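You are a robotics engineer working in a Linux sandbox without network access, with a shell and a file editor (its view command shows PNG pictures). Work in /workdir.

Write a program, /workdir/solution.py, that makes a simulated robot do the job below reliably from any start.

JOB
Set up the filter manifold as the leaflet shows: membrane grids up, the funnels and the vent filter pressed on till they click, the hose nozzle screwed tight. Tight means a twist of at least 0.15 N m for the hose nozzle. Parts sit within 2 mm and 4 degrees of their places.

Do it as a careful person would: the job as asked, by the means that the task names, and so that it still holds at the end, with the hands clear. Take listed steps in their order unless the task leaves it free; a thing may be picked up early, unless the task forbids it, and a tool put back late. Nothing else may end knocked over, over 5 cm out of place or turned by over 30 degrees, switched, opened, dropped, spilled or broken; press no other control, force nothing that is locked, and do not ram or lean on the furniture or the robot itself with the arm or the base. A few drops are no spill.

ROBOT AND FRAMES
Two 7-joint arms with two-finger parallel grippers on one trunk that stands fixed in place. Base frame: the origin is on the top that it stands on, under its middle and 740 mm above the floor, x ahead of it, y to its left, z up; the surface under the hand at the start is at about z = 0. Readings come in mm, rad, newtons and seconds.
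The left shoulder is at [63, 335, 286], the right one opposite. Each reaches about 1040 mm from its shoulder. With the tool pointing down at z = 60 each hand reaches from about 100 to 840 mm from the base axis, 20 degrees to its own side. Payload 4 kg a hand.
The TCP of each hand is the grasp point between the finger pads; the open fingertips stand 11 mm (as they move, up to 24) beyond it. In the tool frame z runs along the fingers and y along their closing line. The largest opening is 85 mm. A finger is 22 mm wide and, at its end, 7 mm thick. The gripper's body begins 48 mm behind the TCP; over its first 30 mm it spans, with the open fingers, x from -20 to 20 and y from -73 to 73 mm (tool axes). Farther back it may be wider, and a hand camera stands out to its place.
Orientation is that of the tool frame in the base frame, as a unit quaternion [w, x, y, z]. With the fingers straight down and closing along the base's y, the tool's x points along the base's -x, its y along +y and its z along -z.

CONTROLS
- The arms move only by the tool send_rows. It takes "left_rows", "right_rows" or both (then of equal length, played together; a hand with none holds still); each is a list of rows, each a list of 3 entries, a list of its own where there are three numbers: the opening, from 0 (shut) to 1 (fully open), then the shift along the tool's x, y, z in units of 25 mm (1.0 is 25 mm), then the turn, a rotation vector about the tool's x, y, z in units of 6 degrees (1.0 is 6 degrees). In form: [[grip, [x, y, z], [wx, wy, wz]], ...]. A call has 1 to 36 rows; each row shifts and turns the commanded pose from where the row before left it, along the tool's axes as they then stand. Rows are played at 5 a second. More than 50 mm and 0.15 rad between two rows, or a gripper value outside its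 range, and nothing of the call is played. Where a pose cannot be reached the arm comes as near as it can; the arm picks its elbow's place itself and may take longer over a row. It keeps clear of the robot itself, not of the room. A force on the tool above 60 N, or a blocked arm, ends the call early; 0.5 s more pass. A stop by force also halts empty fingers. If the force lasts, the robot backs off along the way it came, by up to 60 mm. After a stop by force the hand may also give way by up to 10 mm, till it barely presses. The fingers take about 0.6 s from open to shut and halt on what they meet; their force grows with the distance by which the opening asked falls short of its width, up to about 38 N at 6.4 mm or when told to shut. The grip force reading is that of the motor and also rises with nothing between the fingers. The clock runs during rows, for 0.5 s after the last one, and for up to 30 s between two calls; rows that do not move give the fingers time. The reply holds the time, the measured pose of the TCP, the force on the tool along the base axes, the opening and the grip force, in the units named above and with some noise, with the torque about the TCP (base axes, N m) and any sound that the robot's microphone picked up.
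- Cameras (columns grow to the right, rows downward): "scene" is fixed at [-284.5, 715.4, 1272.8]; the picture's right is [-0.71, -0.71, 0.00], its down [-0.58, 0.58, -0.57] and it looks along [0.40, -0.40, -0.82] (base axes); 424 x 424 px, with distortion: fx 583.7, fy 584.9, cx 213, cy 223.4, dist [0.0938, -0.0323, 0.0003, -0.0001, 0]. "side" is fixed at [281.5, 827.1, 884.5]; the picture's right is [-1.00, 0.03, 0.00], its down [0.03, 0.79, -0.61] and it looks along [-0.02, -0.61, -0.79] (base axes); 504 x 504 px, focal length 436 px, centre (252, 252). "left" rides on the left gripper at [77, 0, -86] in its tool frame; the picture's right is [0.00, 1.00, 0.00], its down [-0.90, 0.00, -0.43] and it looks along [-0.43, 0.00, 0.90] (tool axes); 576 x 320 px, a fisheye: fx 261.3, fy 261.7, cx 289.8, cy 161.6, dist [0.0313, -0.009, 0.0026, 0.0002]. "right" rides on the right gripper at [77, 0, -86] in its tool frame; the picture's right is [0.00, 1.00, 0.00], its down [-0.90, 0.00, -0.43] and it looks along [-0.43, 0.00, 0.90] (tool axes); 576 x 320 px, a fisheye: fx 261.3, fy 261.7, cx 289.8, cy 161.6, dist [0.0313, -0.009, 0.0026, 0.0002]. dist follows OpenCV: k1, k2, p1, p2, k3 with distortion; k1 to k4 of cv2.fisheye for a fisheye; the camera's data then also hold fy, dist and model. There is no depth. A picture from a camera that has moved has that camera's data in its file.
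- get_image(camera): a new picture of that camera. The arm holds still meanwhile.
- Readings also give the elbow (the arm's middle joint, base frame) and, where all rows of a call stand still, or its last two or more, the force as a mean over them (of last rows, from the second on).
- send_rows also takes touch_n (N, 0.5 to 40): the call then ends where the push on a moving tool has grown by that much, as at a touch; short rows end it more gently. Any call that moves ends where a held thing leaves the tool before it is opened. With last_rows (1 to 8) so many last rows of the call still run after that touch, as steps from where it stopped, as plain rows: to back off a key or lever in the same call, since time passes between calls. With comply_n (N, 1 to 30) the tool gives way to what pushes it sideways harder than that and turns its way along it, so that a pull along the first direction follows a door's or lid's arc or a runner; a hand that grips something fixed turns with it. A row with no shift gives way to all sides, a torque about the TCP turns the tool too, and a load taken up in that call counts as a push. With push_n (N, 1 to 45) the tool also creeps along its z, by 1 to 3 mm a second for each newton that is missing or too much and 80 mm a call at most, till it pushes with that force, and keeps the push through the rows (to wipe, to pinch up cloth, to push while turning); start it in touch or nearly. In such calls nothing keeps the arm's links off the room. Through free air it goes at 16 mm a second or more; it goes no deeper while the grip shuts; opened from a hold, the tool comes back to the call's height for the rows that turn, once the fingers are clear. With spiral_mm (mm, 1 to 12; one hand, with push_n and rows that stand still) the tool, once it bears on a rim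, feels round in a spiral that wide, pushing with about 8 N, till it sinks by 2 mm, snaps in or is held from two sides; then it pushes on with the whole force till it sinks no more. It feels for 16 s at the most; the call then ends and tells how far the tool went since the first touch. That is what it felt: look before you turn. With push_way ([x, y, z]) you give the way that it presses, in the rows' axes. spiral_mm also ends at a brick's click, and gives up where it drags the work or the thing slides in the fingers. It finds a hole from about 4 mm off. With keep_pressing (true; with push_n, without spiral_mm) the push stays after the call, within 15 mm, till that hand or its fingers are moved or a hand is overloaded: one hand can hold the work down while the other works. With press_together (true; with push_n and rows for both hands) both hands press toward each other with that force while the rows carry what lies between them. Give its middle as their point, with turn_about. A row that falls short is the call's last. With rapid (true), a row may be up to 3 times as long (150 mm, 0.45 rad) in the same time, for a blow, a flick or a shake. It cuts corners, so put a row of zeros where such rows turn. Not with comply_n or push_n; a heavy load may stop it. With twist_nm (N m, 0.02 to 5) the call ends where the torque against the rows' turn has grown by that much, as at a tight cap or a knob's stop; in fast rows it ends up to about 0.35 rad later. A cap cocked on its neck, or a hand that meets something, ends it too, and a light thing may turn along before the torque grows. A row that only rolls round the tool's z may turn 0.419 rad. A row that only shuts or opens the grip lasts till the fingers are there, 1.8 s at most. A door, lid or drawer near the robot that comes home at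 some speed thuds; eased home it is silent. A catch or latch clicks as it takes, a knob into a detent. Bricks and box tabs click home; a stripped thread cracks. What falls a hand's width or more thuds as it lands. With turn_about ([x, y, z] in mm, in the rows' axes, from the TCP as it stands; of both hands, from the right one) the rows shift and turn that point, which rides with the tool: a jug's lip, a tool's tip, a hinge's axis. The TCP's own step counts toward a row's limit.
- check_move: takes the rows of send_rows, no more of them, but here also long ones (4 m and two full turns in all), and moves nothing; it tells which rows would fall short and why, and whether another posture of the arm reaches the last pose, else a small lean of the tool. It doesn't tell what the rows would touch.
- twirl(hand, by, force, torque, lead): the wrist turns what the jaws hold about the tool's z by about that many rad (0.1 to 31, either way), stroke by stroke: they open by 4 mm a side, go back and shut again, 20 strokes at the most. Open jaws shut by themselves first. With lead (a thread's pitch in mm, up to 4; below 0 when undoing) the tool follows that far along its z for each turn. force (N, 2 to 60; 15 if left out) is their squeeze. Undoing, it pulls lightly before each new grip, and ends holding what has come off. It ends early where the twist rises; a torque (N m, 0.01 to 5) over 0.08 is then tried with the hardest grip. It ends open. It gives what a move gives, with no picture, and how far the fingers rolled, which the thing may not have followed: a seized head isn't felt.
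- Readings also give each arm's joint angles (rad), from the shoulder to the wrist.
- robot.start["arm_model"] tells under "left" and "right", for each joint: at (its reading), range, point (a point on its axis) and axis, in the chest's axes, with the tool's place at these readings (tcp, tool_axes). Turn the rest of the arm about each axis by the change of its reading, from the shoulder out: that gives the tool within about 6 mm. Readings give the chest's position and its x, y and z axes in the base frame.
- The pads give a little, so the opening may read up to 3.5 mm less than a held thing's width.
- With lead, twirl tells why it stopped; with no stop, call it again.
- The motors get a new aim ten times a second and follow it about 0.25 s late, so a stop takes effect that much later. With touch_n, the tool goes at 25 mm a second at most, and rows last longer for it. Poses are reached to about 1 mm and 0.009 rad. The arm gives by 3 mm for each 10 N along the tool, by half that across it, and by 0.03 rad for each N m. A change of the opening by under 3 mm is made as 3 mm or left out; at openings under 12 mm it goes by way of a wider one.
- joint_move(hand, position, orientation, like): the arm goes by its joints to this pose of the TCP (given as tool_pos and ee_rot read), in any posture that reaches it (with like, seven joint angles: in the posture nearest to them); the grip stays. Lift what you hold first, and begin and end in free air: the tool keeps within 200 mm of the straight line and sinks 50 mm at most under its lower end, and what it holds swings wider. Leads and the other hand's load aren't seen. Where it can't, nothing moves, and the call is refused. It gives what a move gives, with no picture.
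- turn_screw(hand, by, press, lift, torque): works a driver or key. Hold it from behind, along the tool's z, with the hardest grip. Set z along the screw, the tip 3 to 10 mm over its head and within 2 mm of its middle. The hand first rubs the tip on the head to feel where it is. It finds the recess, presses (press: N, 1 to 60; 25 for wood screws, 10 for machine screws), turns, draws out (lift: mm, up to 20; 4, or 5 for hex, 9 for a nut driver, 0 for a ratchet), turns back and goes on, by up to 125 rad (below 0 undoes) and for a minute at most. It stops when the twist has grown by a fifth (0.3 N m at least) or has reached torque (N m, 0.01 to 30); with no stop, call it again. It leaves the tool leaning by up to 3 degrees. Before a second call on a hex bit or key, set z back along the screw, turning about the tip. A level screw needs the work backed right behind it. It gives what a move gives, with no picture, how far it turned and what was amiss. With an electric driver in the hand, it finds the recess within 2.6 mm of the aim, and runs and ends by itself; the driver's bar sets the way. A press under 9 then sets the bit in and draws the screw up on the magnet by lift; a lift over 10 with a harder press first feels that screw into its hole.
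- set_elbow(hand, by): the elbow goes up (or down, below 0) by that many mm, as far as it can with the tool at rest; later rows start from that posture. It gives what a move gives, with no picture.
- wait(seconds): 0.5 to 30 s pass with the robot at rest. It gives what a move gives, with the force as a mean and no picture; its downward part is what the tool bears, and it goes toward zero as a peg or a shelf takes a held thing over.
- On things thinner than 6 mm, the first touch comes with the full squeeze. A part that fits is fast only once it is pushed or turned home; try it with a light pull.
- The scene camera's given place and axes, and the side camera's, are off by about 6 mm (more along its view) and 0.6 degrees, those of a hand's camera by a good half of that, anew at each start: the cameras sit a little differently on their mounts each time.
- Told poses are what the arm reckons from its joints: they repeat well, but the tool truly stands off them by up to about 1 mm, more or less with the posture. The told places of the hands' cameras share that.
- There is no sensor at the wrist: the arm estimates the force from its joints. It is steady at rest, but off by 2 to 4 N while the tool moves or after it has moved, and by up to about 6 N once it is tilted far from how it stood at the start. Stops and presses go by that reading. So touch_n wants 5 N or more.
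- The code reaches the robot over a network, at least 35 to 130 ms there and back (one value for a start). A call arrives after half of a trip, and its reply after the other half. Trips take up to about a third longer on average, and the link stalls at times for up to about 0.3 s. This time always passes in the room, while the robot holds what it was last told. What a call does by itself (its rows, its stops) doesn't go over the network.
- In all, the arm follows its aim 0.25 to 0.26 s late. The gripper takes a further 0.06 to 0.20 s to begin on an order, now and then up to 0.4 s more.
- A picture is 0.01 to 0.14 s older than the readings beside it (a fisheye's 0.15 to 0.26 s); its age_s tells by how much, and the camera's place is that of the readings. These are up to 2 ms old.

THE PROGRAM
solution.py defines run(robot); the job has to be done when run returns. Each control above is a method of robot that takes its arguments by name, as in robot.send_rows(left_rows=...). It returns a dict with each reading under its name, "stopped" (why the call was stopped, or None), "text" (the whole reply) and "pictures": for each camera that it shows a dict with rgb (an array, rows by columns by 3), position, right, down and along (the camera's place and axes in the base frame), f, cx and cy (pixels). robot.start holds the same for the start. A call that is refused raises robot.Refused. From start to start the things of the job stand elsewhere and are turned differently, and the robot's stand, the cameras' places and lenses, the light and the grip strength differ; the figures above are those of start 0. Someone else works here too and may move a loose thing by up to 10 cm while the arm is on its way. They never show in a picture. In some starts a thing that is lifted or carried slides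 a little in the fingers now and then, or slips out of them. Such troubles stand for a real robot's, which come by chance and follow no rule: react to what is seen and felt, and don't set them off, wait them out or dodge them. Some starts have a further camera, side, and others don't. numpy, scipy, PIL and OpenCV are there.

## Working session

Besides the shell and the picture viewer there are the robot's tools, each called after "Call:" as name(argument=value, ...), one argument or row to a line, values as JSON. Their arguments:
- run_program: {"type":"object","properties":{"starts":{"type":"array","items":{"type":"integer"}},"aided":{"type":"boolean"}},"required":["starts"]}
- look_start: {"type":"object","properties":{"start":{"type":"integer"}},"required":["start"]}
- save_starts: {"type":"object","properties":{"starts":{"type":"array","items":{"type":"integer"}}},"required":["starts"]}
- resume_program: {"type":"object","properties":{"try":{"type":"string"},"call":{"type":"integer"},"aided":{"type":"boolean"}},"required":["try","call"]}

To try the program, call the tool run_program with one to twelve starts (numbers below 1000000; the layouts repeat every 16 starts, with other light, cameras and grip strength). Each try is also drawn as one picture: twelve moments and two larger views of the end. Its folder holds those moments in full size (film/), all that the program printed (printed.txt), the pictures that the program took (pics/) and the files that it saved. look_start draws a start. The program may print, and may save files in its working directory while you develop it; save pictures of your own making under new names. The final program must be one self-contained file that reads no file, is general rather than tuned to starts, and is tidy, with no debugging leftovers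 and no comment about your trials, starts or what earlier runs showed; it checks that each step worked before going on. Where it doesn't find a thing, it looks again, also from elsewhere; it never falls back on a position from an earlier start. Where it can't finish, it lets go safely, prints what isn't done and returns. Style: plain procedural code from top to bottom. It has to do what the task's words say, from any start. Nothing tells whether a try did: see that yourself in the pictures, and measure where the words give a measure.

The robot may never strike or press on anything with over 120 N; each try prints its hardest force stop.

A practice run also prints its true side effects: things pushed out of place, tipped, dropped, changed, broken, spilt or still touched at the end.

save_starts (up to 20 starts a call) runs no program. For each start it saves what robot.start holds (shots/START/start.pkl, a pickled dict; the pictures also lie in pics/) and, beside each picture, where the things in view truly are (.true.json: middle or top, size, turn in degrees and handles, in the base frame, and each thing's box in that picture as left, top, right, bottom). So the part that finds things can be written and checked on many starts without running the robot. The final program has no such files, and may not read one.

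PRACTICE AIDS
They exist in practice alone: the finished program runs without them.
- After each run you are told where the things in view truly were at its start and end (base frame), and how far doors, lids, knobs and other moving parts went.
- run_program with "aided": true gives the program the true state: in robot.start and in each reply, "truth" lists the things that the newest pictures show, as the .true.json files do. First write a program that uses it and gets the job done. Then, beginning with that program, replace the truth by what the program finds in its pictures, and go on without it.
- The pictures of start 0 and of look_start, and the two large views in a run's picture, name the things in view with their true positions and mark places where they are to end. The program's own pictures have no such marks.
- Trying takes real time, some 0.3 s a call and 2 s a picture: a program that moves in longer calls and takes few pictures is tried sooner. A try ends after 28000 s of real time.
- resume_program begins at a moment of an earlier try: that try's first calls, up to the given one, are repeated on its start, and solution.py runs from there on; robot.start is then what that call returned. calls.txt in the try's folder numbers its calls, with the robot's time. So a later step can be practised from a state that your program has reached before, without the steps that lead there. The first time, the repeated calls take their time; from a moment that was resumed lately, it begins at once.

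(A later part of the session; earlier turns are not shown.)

Call:
resume_program(
  try="020_start55",
  call=352,
)

```text
start 55: the program ran to its end; ended at 728 s after 34 calls; force stops 0; side effects: mf bung2 is still touched; picture: runs/023_start55/film.png
truly, at the start (base frame, mm): steel manifold middle [217.0, 214.0, 51.0], turned -96.0 degrees; rubber bung middle [291.0, 514.0, 15.0], turned -85.0 degrees; rubber bung middle [112.0, 461.0, 15.0], turned -88.0 degrees; rubber bung middle [335.0, 604.0, 15.0], turned -73.0 degrees; filter base middle [358.0, 504.0, 28.0], turned -90.0 degrees; filter base middle [358.0, 439.0, 28.0], turned -90.0 degrees; filter base middle [359.0, 374.0, 28.0], turned -90.0 degrees; membrane disc middle [337.0, -90.0, 25.0], turned -87.0 degrees; membrane disc middle [341.0, -155.0, 25.0], turned -87.0 degrees; membrane disc middle [345.0, -220.0, 25.0], turned -87.0 degrees; filter funnel middle [127.0, -82.0, 34.0], turned -56.0 degrees; filter funnel middle [227.0, -158.0, 34.0], turned -85.0 degrees; filter funnel middle [127.0, -189.0, 34.0], turned -111.0 degrees; vent filter middle [253.0, 690.0, 28.0], turned -96.0 degrees; hose nozzle middle [330.0, -20.0, 21.0], turned -91.0 degrees; drying block middle [358.0, 439.0, 13.0], turned -90.0 degrees
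truly, at the end (base frame, mm): steel manifold middle [218.0, 214.0, 51.0], turned -96.0 degrees; rubber bung middle [41.0, 216.0, 17.0], turned -153.0 degrees; rubber bung middle [112.0, 461.0, 15.0], turned -88.0 degrees; rubber bung middle [170.0, 621.0, 305.0], turned 36.0 degrees; filter base middle [358.0, 504.0, 28.0], turned -90.0 degrees; filter base middle [358.0, 439.0, 28.0], turned -90.0 degrees; filter base middle [359.0, 374.0, 28.0], turned -90.0 degrees; membrane disc middle [337.0, -90.0, 25.0], turned -87.0 degrees; membrane disc middle [341.0, -155.0, 25.0], turned -87.0 degrees; membrane disc middle [345.0, -220.0, 25.0], turned -87.0 degrees; filter funnel middle [127.0, -82.0, 34.0], turned -56.0 degrees; filter funnel middle [227.0, -158.0, 34.0], turned -85.0 degrees; filter funnel middle [127.0, -189.0, 34.0], turned -111.0 degrees; vent filter middle [235.0, 378.0, 86.0], turned -54.0 degrees; hose nozzle middle [200.0, 50.0, 94.0], turned -122.0 degrees; vent block middle [253.0, 690.0, 9.0], turned -96.0 degrees
straight [237. 460. 381.  29.  -0.   0.] [ 161   13 -163  104    4   89    6] [-36. -13.   0. 104.   0.  89.   7.]
fell short
went [249. 441. 277.  60.  32.  -0.] [ -93  -52 -151   42  -17   58  -10] [ 80.  50.   0.  42.  13.  57. -24.]
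None
went [ 299. -110.  320.   -0.    8.    0.] [ 56  -1   7 106   6  70 -50] [ 48.  -1.   0. 106.   6.  70. -50.]
None
went [ 64. 144. 307.  19.  32.   0.] [  99   22  -15   89   39   76 -106] [ 110.   21.    0.   89.   34.   73. -102.]
None
went [ 300. -330.  319.   -0.    8.   -0.] [ 62 -24  39 118  19  75 -30] [  1. -15.   0. 117.   1.  70.  -1.]
fell short
went [254. 125. 321.  86. -24.  -0.] [ 75  46  14  40  -1 118  23] [ 71.  46.   0.  39.   7. 118.  18.]
None
went [ 269. -539.  320.   -0.    8.    0.] [ 16 -13  56 111   6  70  38] [-52.  -5.  -0. 109.  -7.  71.  53.]
None
went [249. 201. 320.   0.  -0.  -0.] [ 60  39 -24  52  15  92 -78] [ 70.  37.   0.  52.  -0.  91. -70.]
None
went [ 130. -600.  320.  -70.    8.    0.] [-21 -16  42 114  12  70 -10] [-77.  -9.  -0. 113.  -1.  68.   7.]
   4   REFUSED joint_move it found no way there; nothing moved [161 13 -163 104 4 89 6]
   4   swing refused [237.5 460.0 380.0 28.5 0.00 0.00]
   4   straightened 175.3 [161 13 -163 104 4 89 6]
   6   REFUSED joint_move it found no way there; nothing moved [153 14 -154 104 6 89 3]
   6   swing refused [178.3 515.5 380.0 49.8 0.00 0.00]
   6   straightened 161.1 [153 14 -154 104 6 89 3]
  11   straightened 13.2 [-68 -13 1 104 0 89 -1]
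  17   straightened -88.5 [74 -13 -2 104 0 89 -17]
calls 33 pics 0 cpu 0
```

```bash
cd /workdir/dev && ls && wc -l a_head.py b_motion.py c_vision.py d_find.py e_plan.py f_job.py && cat build.sh
```

```text
a_head.py
b_motion.py
ba0.py
ba1.py
ba2.py
build.sh
c_vision.py
cal.pkl
cam0.py
col.py
common.py
d_find.py
digest.py
e_plan.py
ed.py
f_job.py
hook.py
lay.py
lib0.py
lib1.py
old
sh.py
su.py
t1.py
t10.py
t11.py
t12.py
t13.py
t14.py
t15.py
t16.py
t17.py
t18.py
t19.py
t2.py
t20.py
t21.py
t22.py
t23.py
t24.py
t3.py
t30.py
t31.py
t32.py
t33.py
t34.py
t35.py
t36.py
t37.py
t38.py
t39.py
t4.py
t5.py
t6.py
t7.py
t8.py
t9.py
t_survey.py
t_survey2.py
vt.py
walls.py
x_drop.py
x_jm.py
x_screw.py
x_under.py
x_unw.py
  169 a_head.py
  185 b_motion.py
  214 c_vision.py
  160 d_find.py
  301 e_plan.py
  649 f_job.py
 1678 total
#!/bin/bash
cd /workdir/dev
if [ "$1" = final ]; then cat a_head.py b_motion.py c_vision.py d_find.py e_plan.py f_job.py | grep -v '#D$' > ../solution.py
else cat a_head.py b_motion.py c_vision.py d_find.py e_plan.py f_job.py hook.py $1 > ../solution.py; fi
python3 -m py_compile ../solution.py && wc -l ../solution.py
```

```bash
cd /workdir/dev && cat a_head.py b_motion.py
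```

```text
"""Sets up the filter manifold: hose nozzle, vent filter, bungs, bases, membranes, funnels.

Lengths are in mm and angles in degrees. A tool pose is [x, y, z, yaw, lean, roll]: yaw is the
heading of the hand's camera side, and a positive lean lifts that side. Every part is a body of
revolution, given by its foot (the middle of its underside) and its axis.
"""
from types import SimpleNamespace as Record

import cv2
import numpy as np
from scipy.optimize import least_squares
from scipy.spatial.transform import Rotation

HANDS = ('left', 'right')
OTHER = {'left': 'right', 'right': 'left'}
SIDE = {'left': 1, 'right': -1}
COLUMN = {'left': np.array([60., 330.]), 'right': np.array([60., -330.])}
UP = np.array([0., 0., 1.])
FLIP = np.diag([1., -1., -1.])
CAMERA = np.array([77., 0., -86.])  # in the tool frame
WRIST = 309.5  # behind the TCP
TRAVEL_HEIGHT = 300
SWING_HEIGHT = 380  # height at which an arm may change its posture
MEETING = np.array([370., 0., 400.])  # where a part passes from hand to hand
HOVER = 55  # height over a grip from which the part is looked at
SPARE = 14  # how much wider than a part the fingers open
STROKE = 45  # turn of one screwing stroke
THREAD = 1170  # turn that takes the hose nozzle over its whole thread
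TWIST = 0.2  # N m to which the hose nozzle is tightened

# outline: the cut through the body as (radius, height); rings: the circles that show as edges;
# tinted: circles that show its colour.
SHAPES = {
    'cup': Record(
        outline=[(0, 85), (12.6, 85), (12.6, 100.5), (14, 102), (18, 102), (18, 78.5), (0, 78.5)],
        rings=[(18, 102), (12.6, 100.5), (18, 78.5)], colour='grey', tinted=[(15.5, 102)]),
    'stud': Record(
        outline=[(0, 79), (5, 79), (5, 68), (11, 68), (11, 58), (0, 58)],
        rings=[(5, 79), (11, 68)], colour='grey', tinted=[(3, 79), (8, 68)]),
    'socket': Record(
        outline=[(0, 63), (4.2, 63), (4.2, 74.5), (5.5, 76), (9.2, 76), (9.2, 58), (0, 58)],
        rings=[(9.2, 76), (4.3, 74.5)], colour='grey', tinted=[(7, 76)]),
    'hose nozzle': Record(
        outline=[(0, 30), (3.3, 30), (3.3, 42), (5.2, 42), (5.5, 20), (14, 16), (14, 0), (0, 0)],
        rings=[(14, 16), (14, 0), (5.2, 42), (3.3, 42)], colour='yellow', tinted=[(10, 8), (3, 27)]),
    'vent filter': Record(
        outline=[(0, 45), (3.3, 45), (3.3, 29), (19, 27), (19, 17), (3.3, 15), (3.3, 0), (0, 0)],
        rings=[(19, 27), (19, 17), (3.3, 45)], colour='yellow', tinted=[(16, 22)]),
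    'bung': Record(
        outline=[(4.7, 0), (4.7, 29), (5.5, 30), (17.4, 30), (17.4, 15), (11.7, 15), (11.3, 0)],
        rings=[(17.4, 30), (5.1, 29.4), (17.3, 15.2), (11.3, 0), (4.7, 0)], colour='red', tinted=[(14, 22), (9, 7)]),
    'filter base': Record(
        outline=[(0, 43), (21, 43), (21, 46), (23.9, 46), (23.9, 32), (4, 32), (4, 0), (0, 0)],
        rings=[(23.8, 46), (21, 45.8), (23.9, 32), (3.2, 43.4)], colour='white', tinted=[(20, 39), (10, 39)]),
    'membrane': Record(
        outline=[(0, 6), (20, 6), (20, 0), (0, 0)],
        rings=[(20, 6), (20, 0)], colour='white', tinted=[(17, 3), (8, 3)]),
    'covered base': Record(
        outline=[(0, 6), (20, 6), (20, 3), (23.9, 3), (23.9, -11), (0, -11)],
        rings=[(20, 6), (23.8, 3), (23.9, -11)], colour='white', tinted=[(17, 6), (8, 6)]),
    'funnel': Record(
        outline=[(0, 10.3), (27.3, 10.3), (28.5, 68), (27.1, 0), (0, 0)],
        rings=[(28.5, 68), (26.6, 68), (27.1, 0), (27.2, 10), (17.8, 10.3)], colour='clear', tinted=[(25, 8), (25, 60)]),
}

# width: across the gripped band; band: the heights of that band; low: the lowest place for a
# fingertip; waist: the height at which it is held for turning over; stands: the foot's height where
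# the part is laid out; entry, bears and seat: the foot's height where it passes its support's rim,
# where it comes to bear and where it is home; clear: the least score that counts as seeing it.
PARTS = {
    'hose nozzle': Record(width=28, band=(0, 16), low=2, waist=8, stands=0, entry=79, bears=73, seat=68, clear=0.4),
    'vent filter': Record(width=38, band=(17, 27), low=15, waist=22, stands=5, entry=76, bears=64, seat=63, clear=0.4),
    'bung': Record(width=35, band=(15, 30), low=17, waist=22, stands=0, entry=102, bears=86, seat=86, clear=0.4),
    'filter base': Record(width=48, band=(32, 46), low=27, waist=39, stands=5, entry=116, bears=88, seat=88, clear=0.5),
    'membrane': Record(width=40, band=(0, 6), low=0.5, waist=3, stands=22, entry=134, bears=133.5, seat=131, clear=0.7),
    'funnel': Record(width=57, band=(42, 68), low=42, waist=24, stands=0, entry=137, bears=128.5, seat=127, clear=0.35),
}
RESTING = ('bung', 'filter base', 'membrane')  # the parts that neither click nor screw on
RIMS = {'vent filter': 12, 'funnel': 27.5}  # the parts that click, and the radius at which their top bears a finger

# What stands under each laid-out part: a block's half length, half width and top, and a post's radius and top.
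STANDS = {'vent filter': ([0, 0, 0], 35, 18), 'filter base': ([33, 25, 26], 0, 0), 'membrane': ([33, 25, 7], 13, 22)}

# Half of the manifold's pipe and one of its legs, as boxes (low and high corner) in its own frame.
BODY = [([-9, -10.5, 33], [200, 10.5, 63]), ([-9, -15, 37.5], [200, 15, 63]),
        ([192, -50, 0], [208, 50, 30]), ([192, -34, 0], [208, 34, 70])]

# Ports go by their distance from the manifold's middle toward the vent.
PORTS = {-165: 'stud', -100: 'cup', 0: 'cup', 100: 'cup', 165: 'socket'}
STACKS = {'stud': ['hose nozzle'], 'socket': ['vent filter'], 'cup': ['bung', 'filter base', 'membrane', 'funnel']}
STEPS = [(kind, port) for kind in PARTS for port, name in PORTS.items() if kind in STACKS[name]]

# Places (x, y, yaw) from which the left hand looks over its side of the table, in rounds; the right hand mirrors them.
LOOKOUTS = [[(300, 110, 0), (300, 330, 0), (270, 540, 0)],
            [(130, 600, 70), (430, 480, 20), (230, 150, -70)],
            [(400, 0, -30), (400, 280, 120), (330, 660, 40)]]

job = Record()


# ---------------------------------------------------------------- geometry

def wrap(angle):
    return (angle + 180) % 360 - 180


def unit(vector):
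    return vector / (np.linalg.norm(vector, axis=-1, keepdims=True) + 1e-12)


def heading(angle):
    return np.stack([np.cos(np.radians(angle)), np.sin(np.radians(angle)), 0 * np.asarray(angle)], -1)


def angle_between(a, b):
    return np.degrees(np.arccos(np.clip(a @ b, -1, 1)))


def turn_about_z(angle):
    return Rotation.from_euler('z', angle, degrees=True).as_matrix()


def grid(*ranges):
    return np.stack(np.meshgrid(*ranges, indexing='ij'), -1).reshape(-1, len(ranges)).astype(float)


def frame_of(axis):
    """The base axes, tipped the shortest way till their z lies along the given axis."""
    hinge = unit(np.cross(UP, axis) + [1e-7, 0, 0])
    return Rotation.from_rotvec(hinge * angle_between(axis, UP), degrees=True).as_matrix()


def circles(rings, count):
    spokes = heading(np.arange(count) * 360 / count)
    return np.vstack([radius * spokes + height * UP for radius, height in rings])


def hull_of(kind, foot, axis):
    """Points on the circles of a body's outline, circle by circle."""
    return foot + circles(SHAPES[kind].outline, 24) @ frame_of(axis).T


def middle_of(kind):
    return np.mean([height for _, height in SHAPES[kind].tinted])


def centre_of(thing):
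    return thing.foot + middle_of(thing.kind) * thing.axis


def axes_of(pose):
    angles = np.asarray(pose, float)[..., 3:] * [1, -1, 1]
    return Rotation.from_euler('ZYX', angles, degrees=True).as_matrix() @ FLIP


def pose_of(place, axes):
    x, y, z = np.moveaxis(axes, -1, 0)
    angles = [np.arctan2(x[..., 1], x[..., 0]), np.arcsin(x[..., 2].clip(-1, 1)), np.arctan2(-y[..., 2], -z[..., 2])]
    return np.concatenate([place, np.degrees(np.stack(angles, -1))], -1)


def bearing(hand, place):
    offset = np.asarray(place)[..., :2] - COLUMN[hand]
    return np.degrees(np.arctan2(offset[..., 1], offset[..., 0]))


def fingertip(width):
    """How far the fingertips stand beyond the TCP at this opening."""
    return np.sqrt(57.15 ** 2 - (width / 2 - 4.9) ** 2) - 32


# ---------------------------------------------------------------- moving

def reading(hand, name):
    return np.array(job.reply[f'{hand}_{name}'], float)


def tool_pose(hand):
    axes = Rotation.from_quat(np.roll(reading(hand, 'ee_rot'), -1)).as_matrix()
    return pose_of(reading(hand, 'tool_pos'), axes)


def shifted(pose, shift):
    return pose + np.concatenate([shift, 0 * shift], -1)


def gap_to(hand, goal):
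    gap = goal - tool_pose(hand)
    return np.append(gap[:3], wrap(gap[3:]))


def still_rows(hand, count):
    return [[job.opening[hand] / 85, [0, 0, 0], [0, 0, 0]]] * count


def rows_through(hand, poses, step, turn=7):
    """Rows that follow the line through the poses, in steps of at most so many mm and degrees."""
    change = np.diff(poses, axis=0)
    effort = np.maximum(np.linalg.norm(change[:, :3], axis=1) / step, np.linalg.norm(change[:, 3:], axis=1) / turn)
    total = np.append(0, np.cumsum(effort + 1e-9))
    marks = np.linspace(0, total[-1], int(total[-1]) + 2)
    poses = np.stack([np.interp(marks, total, column) for column in np.transpose(poses)], 1)
    axes = axes_of(poses)
    shifts = np.einsum('nij,ni->nj', axes[:-1], np.diff(poses[:, :3], axis=0)) / 25
    turns = Rotation.from_matrix(axes[:-1].transpose(0, 2, 1) @ axes[1:]).as_rotvec(degrees=True) / 6
    return [[job.opening[hand] / 85, shift.tolist(), turn.tolist()] for shift, turn in zip(shifts, turns)]


def rows_to(hand, goals, step, turn=7):
    poses = np.vstack([tool_pose(hand), goals])
    poses[:, 3:] = np.unwrap(poses[:, 3:], period=360, axis=0)
    return rows_through(hand, poses, step, turn)


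def send(hand, rows, **options):
    """Plays the rows; gives why they were stopped, or None."""
    for first in range(0, len(rows), 36):
        job.reply = job.robot.send_rows(**{f'{hand}_rows': rows[first:first + 36]}, **options)
        job.clicked |= any(sound in job.reply['text'] for sound in ('snap', 'click'))
        if job.reply['stopped']:
            break
    if 'left the tool' in (job.reply['stopped'] or ''):
        job.lost_at = reading(hand, 'tool_pos')
        say('  SLIP', job.lost_at)  #D
    return job.reply['stopped']


def move(hand, goals, step=20, **options):
    return send(hand, rows_to(hand, goals, step) + still_rows(hand, 1), **options)


def nudge(hand, shift, step=20, **options):
    return move(hand, shifted(tool_pose(hand), shift), step, **options)


def settle(hand, goal):
    """Goes to the pose and works off what the joints leave of the way."""
    stopped = move(hand, goal, 10)
    for _ in range(5):
        gap = gap_to(hand, goal)
        if stopped or (np.hypot(gap[0], gap[1]) < 0.35 and abs(gap[2]) < 0.6 and np.abs(gap[4:]).max() < 0.5):
            break
        stopped = move(hand, tool_pose(hand) + 0.6 * gap)
    return stopped


def set_opening(hand, width):
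    job.opening[hand] = float(np.clip(width, 0, 85))
    send(hand, still_rows(hand, 2))


def natural_joints(hand, poses):
    """The joint angles that reach the poses with the elbow at its highest, and how far the wrist
    then stands from the shoulder, in all and seen from above."""
    axes = axes_of(poses)
    wrist = poses[..., :3] - WRIST * axes[..., 2]
    out, rise = np.linalg.norm(wrist[..., :2] - COLUMN[hand], axis=-1), wrist[..., 2] - 286
    span = np.hypot(out, rise)
    elbow = np.degrees(np.arccos(np.clip((span ** 2 - 421 ** 2 - 314 ** 2) / (2 * 421 * 314), -1, 1)))
    inner = np.arccos(np.clip((span ** 2 + 421 ** 2 - 314 ** 2) / (2 * 421 * span), -1, 1))
    shoulder, swing = np.degrees(np.arctan2(out, rise) - inner), bearing(hand, wrist)
    forearm = Rotation.from_euler('ZY', np.stack([swing, shoulder + elbow], -1), degrees=True).as_matrix()
    rest = np.swapaxes(forearm, -1, -2) @ axes * [-1, -1, 1]
    first, bend, roll = np.degrees([np.arctan2(rest[..., 1, 2], rest[..., 0, 2]), np.arccos(rest[..., 2, 2].clip(-1, 1)),
                                    np.arctan2(rest[..., 2, 1], -rest[..., 2, 0])])
    side = SIDE[hand]
    return np.stack([-side * swing, shoulder, 0 * swing, elbow, side * first, bend, side * roll], -1), span, out


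def swing_to(hand, pose):
    """Goes by the joints to a pose in free air, in the arm's natural posture; says whether it got there."""
    turn = np.roll(Rotation.from_matrix(axes_of(pose)).as_quat(), 1)
    try:
        job.reply = job.robot.joint_move(hand=hand, position=pose[:3].tolist(), orientation=turn.tolist(),
                                         like=np.radians(natural_joints(hand, pose)[0]).tolist())
    except job.robot.Refused:
        say('  swing refused', pose)  #D
        return False
    return not job.reply['stopped']


def raise_elbow(hand):
    """Turning the tool swings the elbow aside; this brings it back up."""
    highest = 286 + 421 * np.cos(np.radians(natural_joints(hand, tool_pose(hand))[0][1]))
    sag = highest - reading(hand, 'elbow')[2]
    if sag > 25:
        job.reply = job.robot.set_elbow(hand=hand, by=float(sag - 5))


def crossing(hand, start, goal):
    """Poses from start to goal that keep off the columns and the mast and don't wind the wrist up."""
    goal, joints = np.array(goal, float), np.degrees(reading(hand, 'joint angles'))
    wound = -SIDE[hand] * (joints[4] + joints[6])
    wound += wrap(start[3] - bearing(hand, start) - wound)
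    goal[3] = start[3] - wound - bearing(hand, start) + bearing(hand, goal) + wrap(goal[3] - bearing(hand, goal))
    poses = np.linspace(start, goal, 60)
    for centre in (COLUMN[hand] + WRIST * axes_of(poses)[:, :2, 2], *COLUMN.values(), np.zeros(2)):
        offset = poses[:, :2] - centre
        gap = np.linalg.norm(offset, axis=1)
        wanted = np.maximum(gap, np.minimum(200, np.linspace(gap[0], gap[-1], len(gap))))
        poses[:, :2] = centre + offset * (wanted / gap)[:, None]
    return poses


def overhead(pose, height=TRAVEL_HEIGHT):
    """The way from a pose near the work up to this height: back along the tool, then straight up."""
    axes = axes_of(pose)
    back = np.clip((height - pose[..., 2:3]) / -axes[..., 2, 2:], 0, 140)
    clear = shifted(pose, -back * axes[..., 2])
    return np.stack([clear, shifted(clear, np.maximum(height - clear[..., 2:3], 0) * UP)])


def straighten(hand):
    """Brings an arm whose shoulder has turned over back to its natural posture. That is done near
    the column, where the hand swings least, and off the first joint's stop."""
    if move(hand, overhead(tool_pose(hand), SWING_HEIGHT), 35):
        return
    start, first = tool_pose(hand), np.degrees(reading(hand, 'joint angles')[0])
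    turn = SIDE[hand] * (first - np.clip(first, -140, 140))
    place = COLUMN[hand] + 220 * heading(bearing(hand, start) + turn)[:2]
    stage = np.array([*place, SWING_HEIGHT, start[3] + turn, 0, 0])
    if not send(hand, rows_through(hand, crossing(hand, start, stage), 25)):
        swing_to(hand, stage)
    say('  straightened', first, joints_of(hand))  #D


def travel(hand, goal, height=TRAVEL_HEIGHT):
    """Goes up, across and down to the pose; gives why it was stopped, or None."""
    if job.busy == OTHER[hand]:
        park(OTHER[hand])
    job.busy = hand
    if abs(reading(hand, 'joint angles')[2]) > 1.2:
        straighten(hand)
        height = TRAVEL_HEIGHT
    start, goal = tool_pose(hand), np.array(goal, float)
    up, down = overhead(start, height), np.vstack([overhead(goal, height)[::-1], goal])
    across = crossing(hand, up[-1], down[0])
    down[:, 3] = across[-1, 3]
    stopped = send(hand, rows_through(hand, np.vstack([start, up, across]), 40 if job.opening[hand] else 25))
    if not stopped:
        raise_elbow(hand)
        stopped = move(hand, down, 35)
    if not stopped and np.abs(gap_to(hand, goal)).max() > 8:
        return 'fell short'
    return stopped


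def parking_pose(hand):
    return np.array([170, SIDE[hand] * 620, 330, SIDE[hand] * 70, 0, 0.])


def park(hand):
    travel(hand, parking_pose(hand))
    job.busy = None
```

```bash
cd /workdir/dev && cat c_vision.py d_find.py
```

```text
# ---------------------------------------------------------------- pictures

def eye_of(view, mount):
    """The camera's place and axes, corrected by the shift and turn of its mount."""
    turn = Rotation.from_rotvec(mount[3:], degrees=True).as_matrix()
    return view.place + view.axes @ mount[:3], view.axes @ turn


def project(view, points, eye=None):
    place, axes = eye or view.eye
    x, y, z = np.moveaxis((points - place) @ axes, -1, 0)
    radius = np.hypot(x, y) + 1e-9
    angle = np.arctan2(radius, z)
    scale = angle * np.polyval(view.lens, angle * angle) / radius
    return np.stack([x * scale, y * scale], -1) * view.focal + view.centre


def sample(layer, pixels):
    """Values of a picture layer; whatever lies outside takes the value of the border."""
    rows = np.clip(np.rint(pixels[..., 1]), 0, layer.shape[0] - 1).astype(int)
    columns = np.clip(np.rint(pixels[..., 0]), 0, layer.shape[1] - 1).astype(int)
    return layer[rows, columns]


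def ramp(value, low, high):
    return np.clip((value - low) / (high - low), 0, 1)


def without(view, bodies, margin):
    """The view with the convex bodies (sets of points) masked out."""
    hidden = np.zeros(view.free.shape, np.uint8)
    for body in bodies:
        hull = cv2.convexHull(np.rint(project(view, body)).astype(np.int32))
        cv2.fillConvexPoly(hidden, hull, 1)
    hidden = cv2.dilate(hidden, np.ones((2 * margin + 1, 2 * margin + 1), np.uint8))
    return Record(**{**vars(view), 'free': view.free & (hidden == 0)})


def view_of(picture, hand, pose, width):
    """A picture with its camera, its edge directions, its colour cues and the fingers masked out."""
    rgb = picture['rgb'].astype(np.float32)
    blueness = (rgb[..., 2] - rgb[..., 0]) / (rgb[..., 2] + rgb[..., 0] + 10)
    table = (blueness > 0.06) & (blueness < 0.25) & (rgb[..., 1] > 75)
    rgb /= np.median(rgb[table], axis=0) if table.sum() > 5000 else np.float32([115, 140, 160])
    rgb = cv2.GaussianBlur(rgb, (0, 0), 0.5)
    dx, dy = (cv2.Sobel(rgb, -1, *order, scale=1 / 8) for order in ((1, 0), (0, 1)))
    xx, yy, xy = (cv2.GaussianBlur(product.sum(2), (0, 0), 0.7) for product in (dx * dx, dy * dy, dx * dy))
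    directions = np.stack([xx - yy, 2 * xy], -1) / (xx + yy + 0.05 ** 2)[..., None]
    red, green, blue = np.moveaxis(rgb + 0.05, -1, 0)
    pale = ramp(red / blue, 1.9, 1.6)
    lined = cv2.GaussianBlur(np.linalg.norm(cv2.GaussianBlur(directions, (0, 0), 1), axis=2), (0, 0), 4)
    cues = {'red': ramp(red / green, 1.7, 2.0),
            'yellow': ramp(green / blue, 1.5, 2.0) * ramp(red / green, 1.9, 1.7),
            'white': pale * ramp(red / blue, 1.1, 1.2) * ramp(green, 0.7, 1.1),
            'grey': pale * ramp(red / blue, 1.02, 1.12),
            'clear': ramp(lined, 0.12, 0.24) * ramp(red / blue, 1.3, 1.2) * ramp(green, 0.45, 0.6)}
    rows, columns = np.indices(red.shape)
    free = np.hypot(columns - picture['cx'], rows - picture['cy']) < 275
    free[:3] = free[-3:] = False
    axes = Rotation.from_matrix(np.array([picture[name] for name in ('right', 'down', 'along')]).T)
    view = Record(hand=hand, pose=pose, width=width, rgb=rgb, directions=directions, cues=cues, free=free,
                  place=np.array(picture['position'], float), axes=axes.as_matrix(),
                  lens=np.append(np.array(picture['dist'])[::-1], 1),
                  focal=np.array([picture['f'], picture['fy']]), centre=np.array([picture['cx'], picture['cy']]))
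    view.eye = eye_of(view, job.mount[hand])
    half, tip = width / 2, fingertip(width)
    pad = np.vstack([grid([-11.5, 11.5], [half, half + 8], [tip]),
                     grid([-11.5, 11.5], [half, half + 17], [tip - 20, tip - 38])])
    links = np.vstack([grid([-19, 17], [half + 5, half + 34], [tip - 40]), grid([-19, 17], [8, half + 34], [-50])])
    bodies = [body * [1, side, 1] for body in (pad, links) for side in (1, -1)]
    bodies.append(grid([-20, 20], [-40, 0, 40], [-48, -70]))
    return without(view, [pose[:3] + body @ axes_of(pose).T for body in bodies], 2)


def squeezed(view, pose, ratio):
    """The view in which a round body looks as it does when a hand at this pose squashes it to this ratio."""
    tool, axes = pose[:3], axes_of(pose)
    squash = axes * [1, ratio, 1] @ axes.T
    return Record(**{**vars(view), 'eye': (tool + np.linalg.solve(squash, view.eye[0] - tool), squash @ view.eye[1])})


def look(hand):
    picture = job.robot.get_image(camera=hand)['pictures'][hand]
    return view_of(picture, hand, tool_pose(hand), float(reading(hand, 'grip_width')))


# ---------------------------------------------------------------- fitting shapes to pictures

def edges_of(view, kind, foot, axis):
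    """Points on the edges of a body that face the camera, from its foot, and their normals in the picture."""
    shape, frame = SHAPES[kind], frame_of(axis)
    eye = (view.eye[0] - foot) @ frame
    points, tangents = [], []
    for radius, height in shape.rings:
        spokes = heading(np.linspace(0, 360, int(8 + 1.8 * radius), endpoint=False))
        points.append(radius * spokes + height * UP)
        tangents.append(np.cross(UP, spokes))
    for (r0, z0), (r1, z1) in zip(shape.outline, np.roll(shape.outline, -1, axis=0)):
        if z0 - z1 > 5 and min(r0, r1) > 0:
            cosine = (r0 - (r1 - r0) / (z1 - z0) * (z0 - eye[2])) / (np.hypot(eye[0], eye[1]) + 1e-6)
            for side in (1, -1) if abs(cosine) < 0.8 else ():
                spoke = heading(np.degrees(np.arctan2(eye[1], eye[0]) + side * np.arccos(cosine)))
                start, end = r0 * spoke + z0 * UP, r1 * spoke + z1 * UP
                points.append(np.linspace(start, end, 2 + int((z0 - z1) / 4))[1:-1])
                tangents.append(np.tile(unit(end - start), (len(points[-1]), 1)))
    points, tangents = np.vstack(points), np.vstack(tangents)
    solid = np.zeros((500, 200), np.uint8)
    cv2.fillPoly(solid, [np.rint(4 * (np.array(shape.outline) + [0, 2])).astype(np.int32)], 1)
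    solid = cv2.erode(solid, np.ones((3, 3), np.uint8))
    rays = points[:, None] + unit(eye - points)[:, None] * np.arange(1.5, 80, 0.8)[:, None]
    seen = ~sample(solid, 4 * np.stack([np.hypot(rays[..., 0], rays[..., 1]), rays[..., 2] + 2], -1)).any(1)
    points, tangents = points[seen] @ frame.T, tangents[seen] @ frame.T
    along = unit(project(view, foot + points + 0.1 * tangents) - project(view, foot + points))
    return points, along[:, ::-1] * [1, -1]


def edge_match(views, kind, feet, axis):
    """How well the body's edges show in the views, for each of these nearby feet (0 to 1)."""
    total = count = least = 0
    for view in views:
        points, normals = edges_of(view, kind, feet.mean(0), axis)
        pixels = project(view, feet[:, None] + points)
        free = sample(view.free, pixels)
        wanted = np.stack([normals[:, 0] ** 2 - normals[:, 1] ** 2, 2 * normals[:, 0] * normals[:, 1]], -1)
        total = total + ((sample(view.directions, pixels) * wanted).sum(2) * free).sum(1)
        count = count + free.sum(1)
        least += 0.5 * len(points)
    return total / np.maximum(count, least)


def match(views, kind, feet, axis):
    """The edge match, lowered where the body's colour doesn't show."""
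    shape = SHAPES[kind]
    tinted = circles(shape.tinted, 12) @ frame_of(axis).T
    total = count = 0
    for view in views:
        pixels = project(view, feet[:, None] + tinted)
        free = sample(view.free, pixels)
        total, count = total + (sample(view.cues[shape.colour], pixels) * free).sum(1), count + free.sum(1)
    enough = 0.5 if shape.colour in ('grey', 'clear') else 0.8
    return edge_match(views, kind, feet, axis) * ramp(total / np.maximum(count, 1), 0, enough)


def refine(views, kind, foot, axis, shifts, turns=()):
    """Moves the body onto the nearest edges. Shifts and turns are the ways it may move, each as
    long as its likely size. Gives the foot, the axis and the share of its edges that were met."""
    ways = np.array([[*way, 0, 0, 0] for way in shifts] + [[0, 0, 0, *np.radians(way)] for way in turns])
    middle = np.mean([height for _, height in SHAPES[kind].rings])
    moved, share = np.zeros(len(ways)), 0
    for reach in (2.5, 2, 1.5, 1, 0.8):
        slopes, misses, clear = [], [], []
        for view in views:
            points, normals = edges_of(view, kind, foot, axis)
            pixels = project(view, foot + points)
            free = sample(view.free, pixels)
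            if not free.any():
                continue
            points, normals, pixels = points[free], normals[free], pixels[free]
            steps = np.arange(-45, 46) / 10
            lines = (pixels[:, None] + normals[:, None] * steps[:, None]).astype(np.float32)
            values = cv2.remap(view.rgb, lines[..., 0], lines[..., 1], cv2.INTER_CUBIC)
            contrast = np.linalg.norm(values[:, 10:] - values[:, :-10], axis=2)
            peaks = contrast[:, 1:-1] * (contrast[:, 1:-1] >= np.maximum(contrast[:, :-2], contrast[:, 2:]))
            best = (peaks * np.exp(-0.5 * (steps[6:-6] / reach) ** 2)).argmax(1)
            miss, strength = steps[6:-6][best], peaks[np.arange(len(best)), best]
            motions = ways[:, None, :3] + np.cross(ways[:, None, 3:], points - middle * axis)
            slopes.append(((project(view, foot + points + 0.01 * motions) - pixels) * normals).sum(2).T / 0.01)
            misses.append(miss)
            clear.append(ramp(strength, 0.03, 0.1))
        if not slopes:
            break
        slopes, misses, clear = np.vstack(slopes), np.concatenate(misses), np.concatenate(clear)
        weights = clear / (1 + (misses / (0.6 * reach)) ** 2) ** 2
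        step = np.linalg.solve(slopes.T @ (slopes * weights[:, None]) + np.eye(len(ways)),
                               slopes.T @ (weights * misses) - moved)
        moved += step
        turned = Rotation.from_rotvec(step @ ways[:, 3:]).apply(axis)
        foot, axis = foot + step @ ways[:, :3] + middle * (axis - turned), turned
        share = clear @ ramp(np.abs(misses), 1.4, 0.6) / max(len(clear), 15)
    return foot, axis, share


def grid_shows(view, face, axis):
    """Whether a membrane's grid shows on this face, as waves of its pitch; None if the face is hidden."""
    spots = grid(np.arange(-16, 16, 0.5), np.arange(-16, 16, 0.5), [0]).reshape(64, 64, 3)
    pixels = project(view, face + spots @ frame_of(axis).T).astype(np.float32)
    weights = sample(view.free, pixels) * ramp(np.linalg.norm(spots, axis=2), 17, 12)
    if weights.mean() < 0.2:
        return None
    shade = cv2.remap(view.rgb.mean(2), pixels[..., 0], pixels[..., 1], cv2.INTER_CUBIC)
    waves = np.abs(np.fft.fft2((shade - cv2.GaussianBlur(shade, (0, 0), 3)) * weights, (128, 128)))
    rates = np.fft.fftfreq(128, 0.5)
    waves = waves[np.abs(np.hypot(rates[:, None], rates) - 0.32) < 0.05]
    say('  grid', waves.max() / np.median(waves))  #D
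    return bool(waves.max() > 7 * np.median(waves))


def ring_shows(views, foot, axis):
    """Whether a funnel's blue ring shows at this end of it rather than at the other."""
    ends = foot + circles([(27.5, 5), (27.5, 63)], 48) @ frame_of(axis).T
    colours = np.stack([sample(view.rgb, project(view, ends)) + 0.05 for view in views], 1)
    free = np.stack([sample(view.free, project(view, ends)) for view in views], 1)
    blueness = ramp(colours[..., 0] / colours[..., 2], 0.95, 0.6) * free
    say('  ring', blueness[:48].sum(), blueness[48:].sum())  #D
    return blueness[:48].sum() >= blueness[48:].sum()


def drain_shows(view, face, axis):
    """Whether this face has the dark hole of a filter base in its middle."""
    hole, ring = (sample(view.rgb[..., 1], project(view, face + circles([(radius, 0)], 12) @ frame_of(axis).T))
                  for radius in (1.5, 9))
    return hole.min() < 0.6 * np.median(ring)


# ---------------------------------------------------------------- finding things

def nearest_views(views, place, count):
    """The nearest views in which neither the fingers nor an arm's column hide this place."""
    usable = []
    for view in views:
        ray = np.linspace(place, view.place, 20)
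        hidden = any((np.linalg.norm(ray[:, :2] - column, axis=1) < 50).any() for column in COLUMN.values())
        if not hidden and sample(view.free, project(view, place + circles([(15, 0)], 6))).sum() >= 4:
            usable.append(view)
    return sorted(usable, key=lambda view: np.linalg.norm(view.place - place))[:count]


def coloured_patches(views, kind, height):
    """Middles of the 30 mm squares of the table over which the colour of this kind shows."""
    xs, ys = np.arange(-57, 600, 6), np.arange(-837, 840, 6)
    places = grid(xs, ys, [height])
    total = weight = 0
    for view in views:
        pixels = project(view, places)
        counts = sample(view.free, pixels) / np.linalg.norm(places - view.place, axis=1) ** 2
        total, weight = total + counts * sample(view.cues[SHAPES[kind].colour], pixels), weight + counts
    level = cv2.blur((total / (weight + 1e-9)).reshape(len(xs), len(ys)), (3, 3))
    level = level.reshape(-1, 5, len(ys) // 5, 5).max(axis=(1, 3))
    return grid(xs[2::5], ys[2::5], [height])[level.ravel() > 0.45]


def best_near(views, kind, foot, axis, reach, step):
    """The best matching foot within a level square round the given one, and its score."""
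    offsets = np.arange(-reach, reach + 0.01, step)
    feet = foot + grid(offsets, offsets, [0])
    scores = match(views, kind, feet, axis)
    return scores.max(), feet[scores.argmax()]


def find_all(views, kind, rests, patches, view_count):
    """Things of this kind over the patches, the clearest first. A rest is an axis and a foot height."""
    found = []
    for patch in patches:
        near = nearest_views(views, patch, view_count)
        for axis, height in rests if near else ():
            foot = np.append((patch - middle_of(kind) * axis)[:2], height)
            score, foot = best_near(near, kind, foot, axis, 15, 2)
            score *= (len(near) / view_count) ** 0.25
            found.append(Record(kind=kind, foot=foot, axis=axis, port=None, score=score))
    kept = []
    for thing in sorted(found, key=lambda thing: -thing.score):
        if thing.score > 0.15 and all(np.linalg.norm(centre_of(thing) - centre_of(other)) > 25 for other in kept):
            kept.append(thing)
    return kept


def rests_of(kind):
    """The axes and foot heights with which a part can rest on the table or in its stand."""
    outline = np.array(SHAPES[kind].outline, np.float32)
    hull = cv2.convexHull(np.vstack([outline, outline * np.float32([-1, 1])]))[:, 0].astype(float)
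    rests = [(UP, PARTS[kind].stands)] if PARTS[kind].stands else []
    for start, end in zip(hull, np.roll(hull, -1, axis=0)):
        outward = unit(end - start)[::-1] * [1, -1]
        if np.linalg.norm(end - start) > 12 and outward[0] > -0.01:
            headings = heading(np.arange(0, 360, 20 if outward[0] > 0.01 else 360))
            rests += [(outward[0] * way - outward[1] * UP, outward @ start) for way in headings]
    return rests


def fit_freely(views, kind, place):
    """The best fitting pose of a part that lies in any way near this place."""
    blurred = [Record(**{**vars(view), 'directions': cv2.GaussianBlur(view.directions, (0, 0), 2)}) for view in views]
    centres = place + grid(np.arange(-18, 19, 3), np.arange(-18, 19, 3), np.arange(-15, 26, 5))
    guesses, fits = [], []
    for tilt in np.radians(np.arange(0, 91 if kind == 'membrane' else 181, 15)):
        for way in heading(np.linspace(0, 360, int(1 + 26 * np.sin(tilt)), endpoint=False)):
            axis = np.sin(tilt) * way + np.cos(tilt) * UP
            feet = centres - middle_of(kind) * axis
            feet = feet[feet[:, 2] > -3 - hull_of(kind, 0, axis)[:, 2].min()]
            if len(feet):
                scores = match(blurred, kind, feet, axis)
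                guesses.append((scores.max(), feet[scores.argmax()], axis))
    for _, foot, axis in sorted(guesses, key=lambda guess: -guess[0])[:20]:
        for _ in range(2):
            foot, axis, _ = refine(views, kind, foot, axis, 3 * np.eye(3), 8 * frame_of(axis).T[:2])
        fits.append(Record(kind=kind, foot=foot, axis=axis, port=None, score=match(views, kind, foot[None], axis)[0]))
    return max(fits, key=lambda fit: fit.score)


def port_place(offset, manifold=None):
    """Where a port stands on the table, by its distance from the manifold's middle toward the vent."""
    x, y, angle = job.manifold if manifold is None else manifold
    return np.array([x, y, 0]) + np.multiply.outer(offset, heading(angle))


def find_manifold(views):
    """The manifold's x, y and heading, from three cups in a row 100 mm apart; None if there are none."""
    cups = find_all(views, 'cup', [(UP, 0)], coloured_patches(views, 'cup', 102), 1)[:12]
    best, manifold = 0.9, None
    for first in cups:
        for last in cups:
            span, middle = last.foot - first.foot, (last.foot + first.foot) / 2
            if abs(np.linalg.norm(span) - 200) < 14 and span[1] > 0:
                score = first.score + last.score + max(
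                    cup.score * (np.linalg.norm(cup.foot - middle) < 10) for cup in cups)
                if score > best:
                    best, manifold = score, np.append(middle[:2], np.degrees(np.arctan2(span[1], span[0])))
    return manifold


def calibrate(hand, views):
    """Fits the camera's mount and the manifold to the cups in the views; says whether they agree."""
    for reach in (14, 5, 3):
        sightings = []
        for view in views:
            for offset in (-100, 0, 100):
                top = port_place(offset) + 102 * UP
                if nearest_views([view], top, 1) and angle_between(unit(view.place - top), UP) < 52:
                    _, foot = best_near([view], 'cup', port_place(offset), UP, reach, 1)
                    foot, _, share = refine([view], 'cup', foot, UP, np.diag([5, 5, reach / 2]))
                    if share > 0.45:
                        sightings.append((view, offset, project(view, foot + 102 * UP)))
        if len(sightings) < 6:
            return False

        def misses(values):
            errors = [(project(view, port_place(offset, values[6:]) + 102 * UP, eye_of(view, values[:6])) - pixel)
                      * np.linalg.norm(view.place - port_place(offset) - 102 * UP) / view.focal
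                      for view, offset, pixel in sightings]
            return np.concatenate([*errors, values[:6] / [16, 16, 16, 1, 1, 1]])

        fit = least_squares(misses, np.concatenate([job.mount[hand], job.manifold]), loss='soft_l1', f_scale=0.7)
        job.mount[hand], job.manifold = fit.x[:6], fit.x[6:]
        for view in views:
            view.eye = eye_of(view, job.mount[hand])
    return np.median(np.abs(fit.fun[:-6])) < 0.7


def leaflet_frame(leaflet):
    """The middle of the leaflet's front edge, and its axes: backward, along that edge, up."""
    return np.append(leaflet[:2], 0), np.stack([heading(leaflet[2]), heading(leaflet[2] + 90), UP], 1)


def find_leaflet(views):
    """The x and y of the middle of the leaflet's front edge, and the heading of its slope."""
    paper = grid([8, 30, 60], np.linspace(-200, 200, 7), [0])
    paper[:, 2] = 1.38 * paper[:, 0]
    beside = np.vstack([grid([-10], np.linspace(-200, 200, 7), [0]), grid([0], [-225, 225], [0])])
    places = grid(np.arange(330, 560, 8), np.arange(-480, 481, 16), [0])
    best, leaflet = -np.inf, None
    for angle in range(-24, 25, 3):
        points = places[:, None] + np.vstack([paper, beside]) @ leaflet_frame([0, 0, angle])[1].T
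        total = count = 0
        for view in views:
            pixels = project(view, points)
            free = sample(view.free, pixels)
            total, count = total + free * (sample(view.cues['white'], pixels) - 0.4), count + free
        level = total / np.maximum(count, 1)
        scores = level[:, :len(paper)].sum(1) - 2 * level[:, len(paper):].sum(1)
        if scores.max() > best:
            best, leaflet = scores.max(), np.append(places[scores.argmax(), :2], angle)
    return leaflet
```

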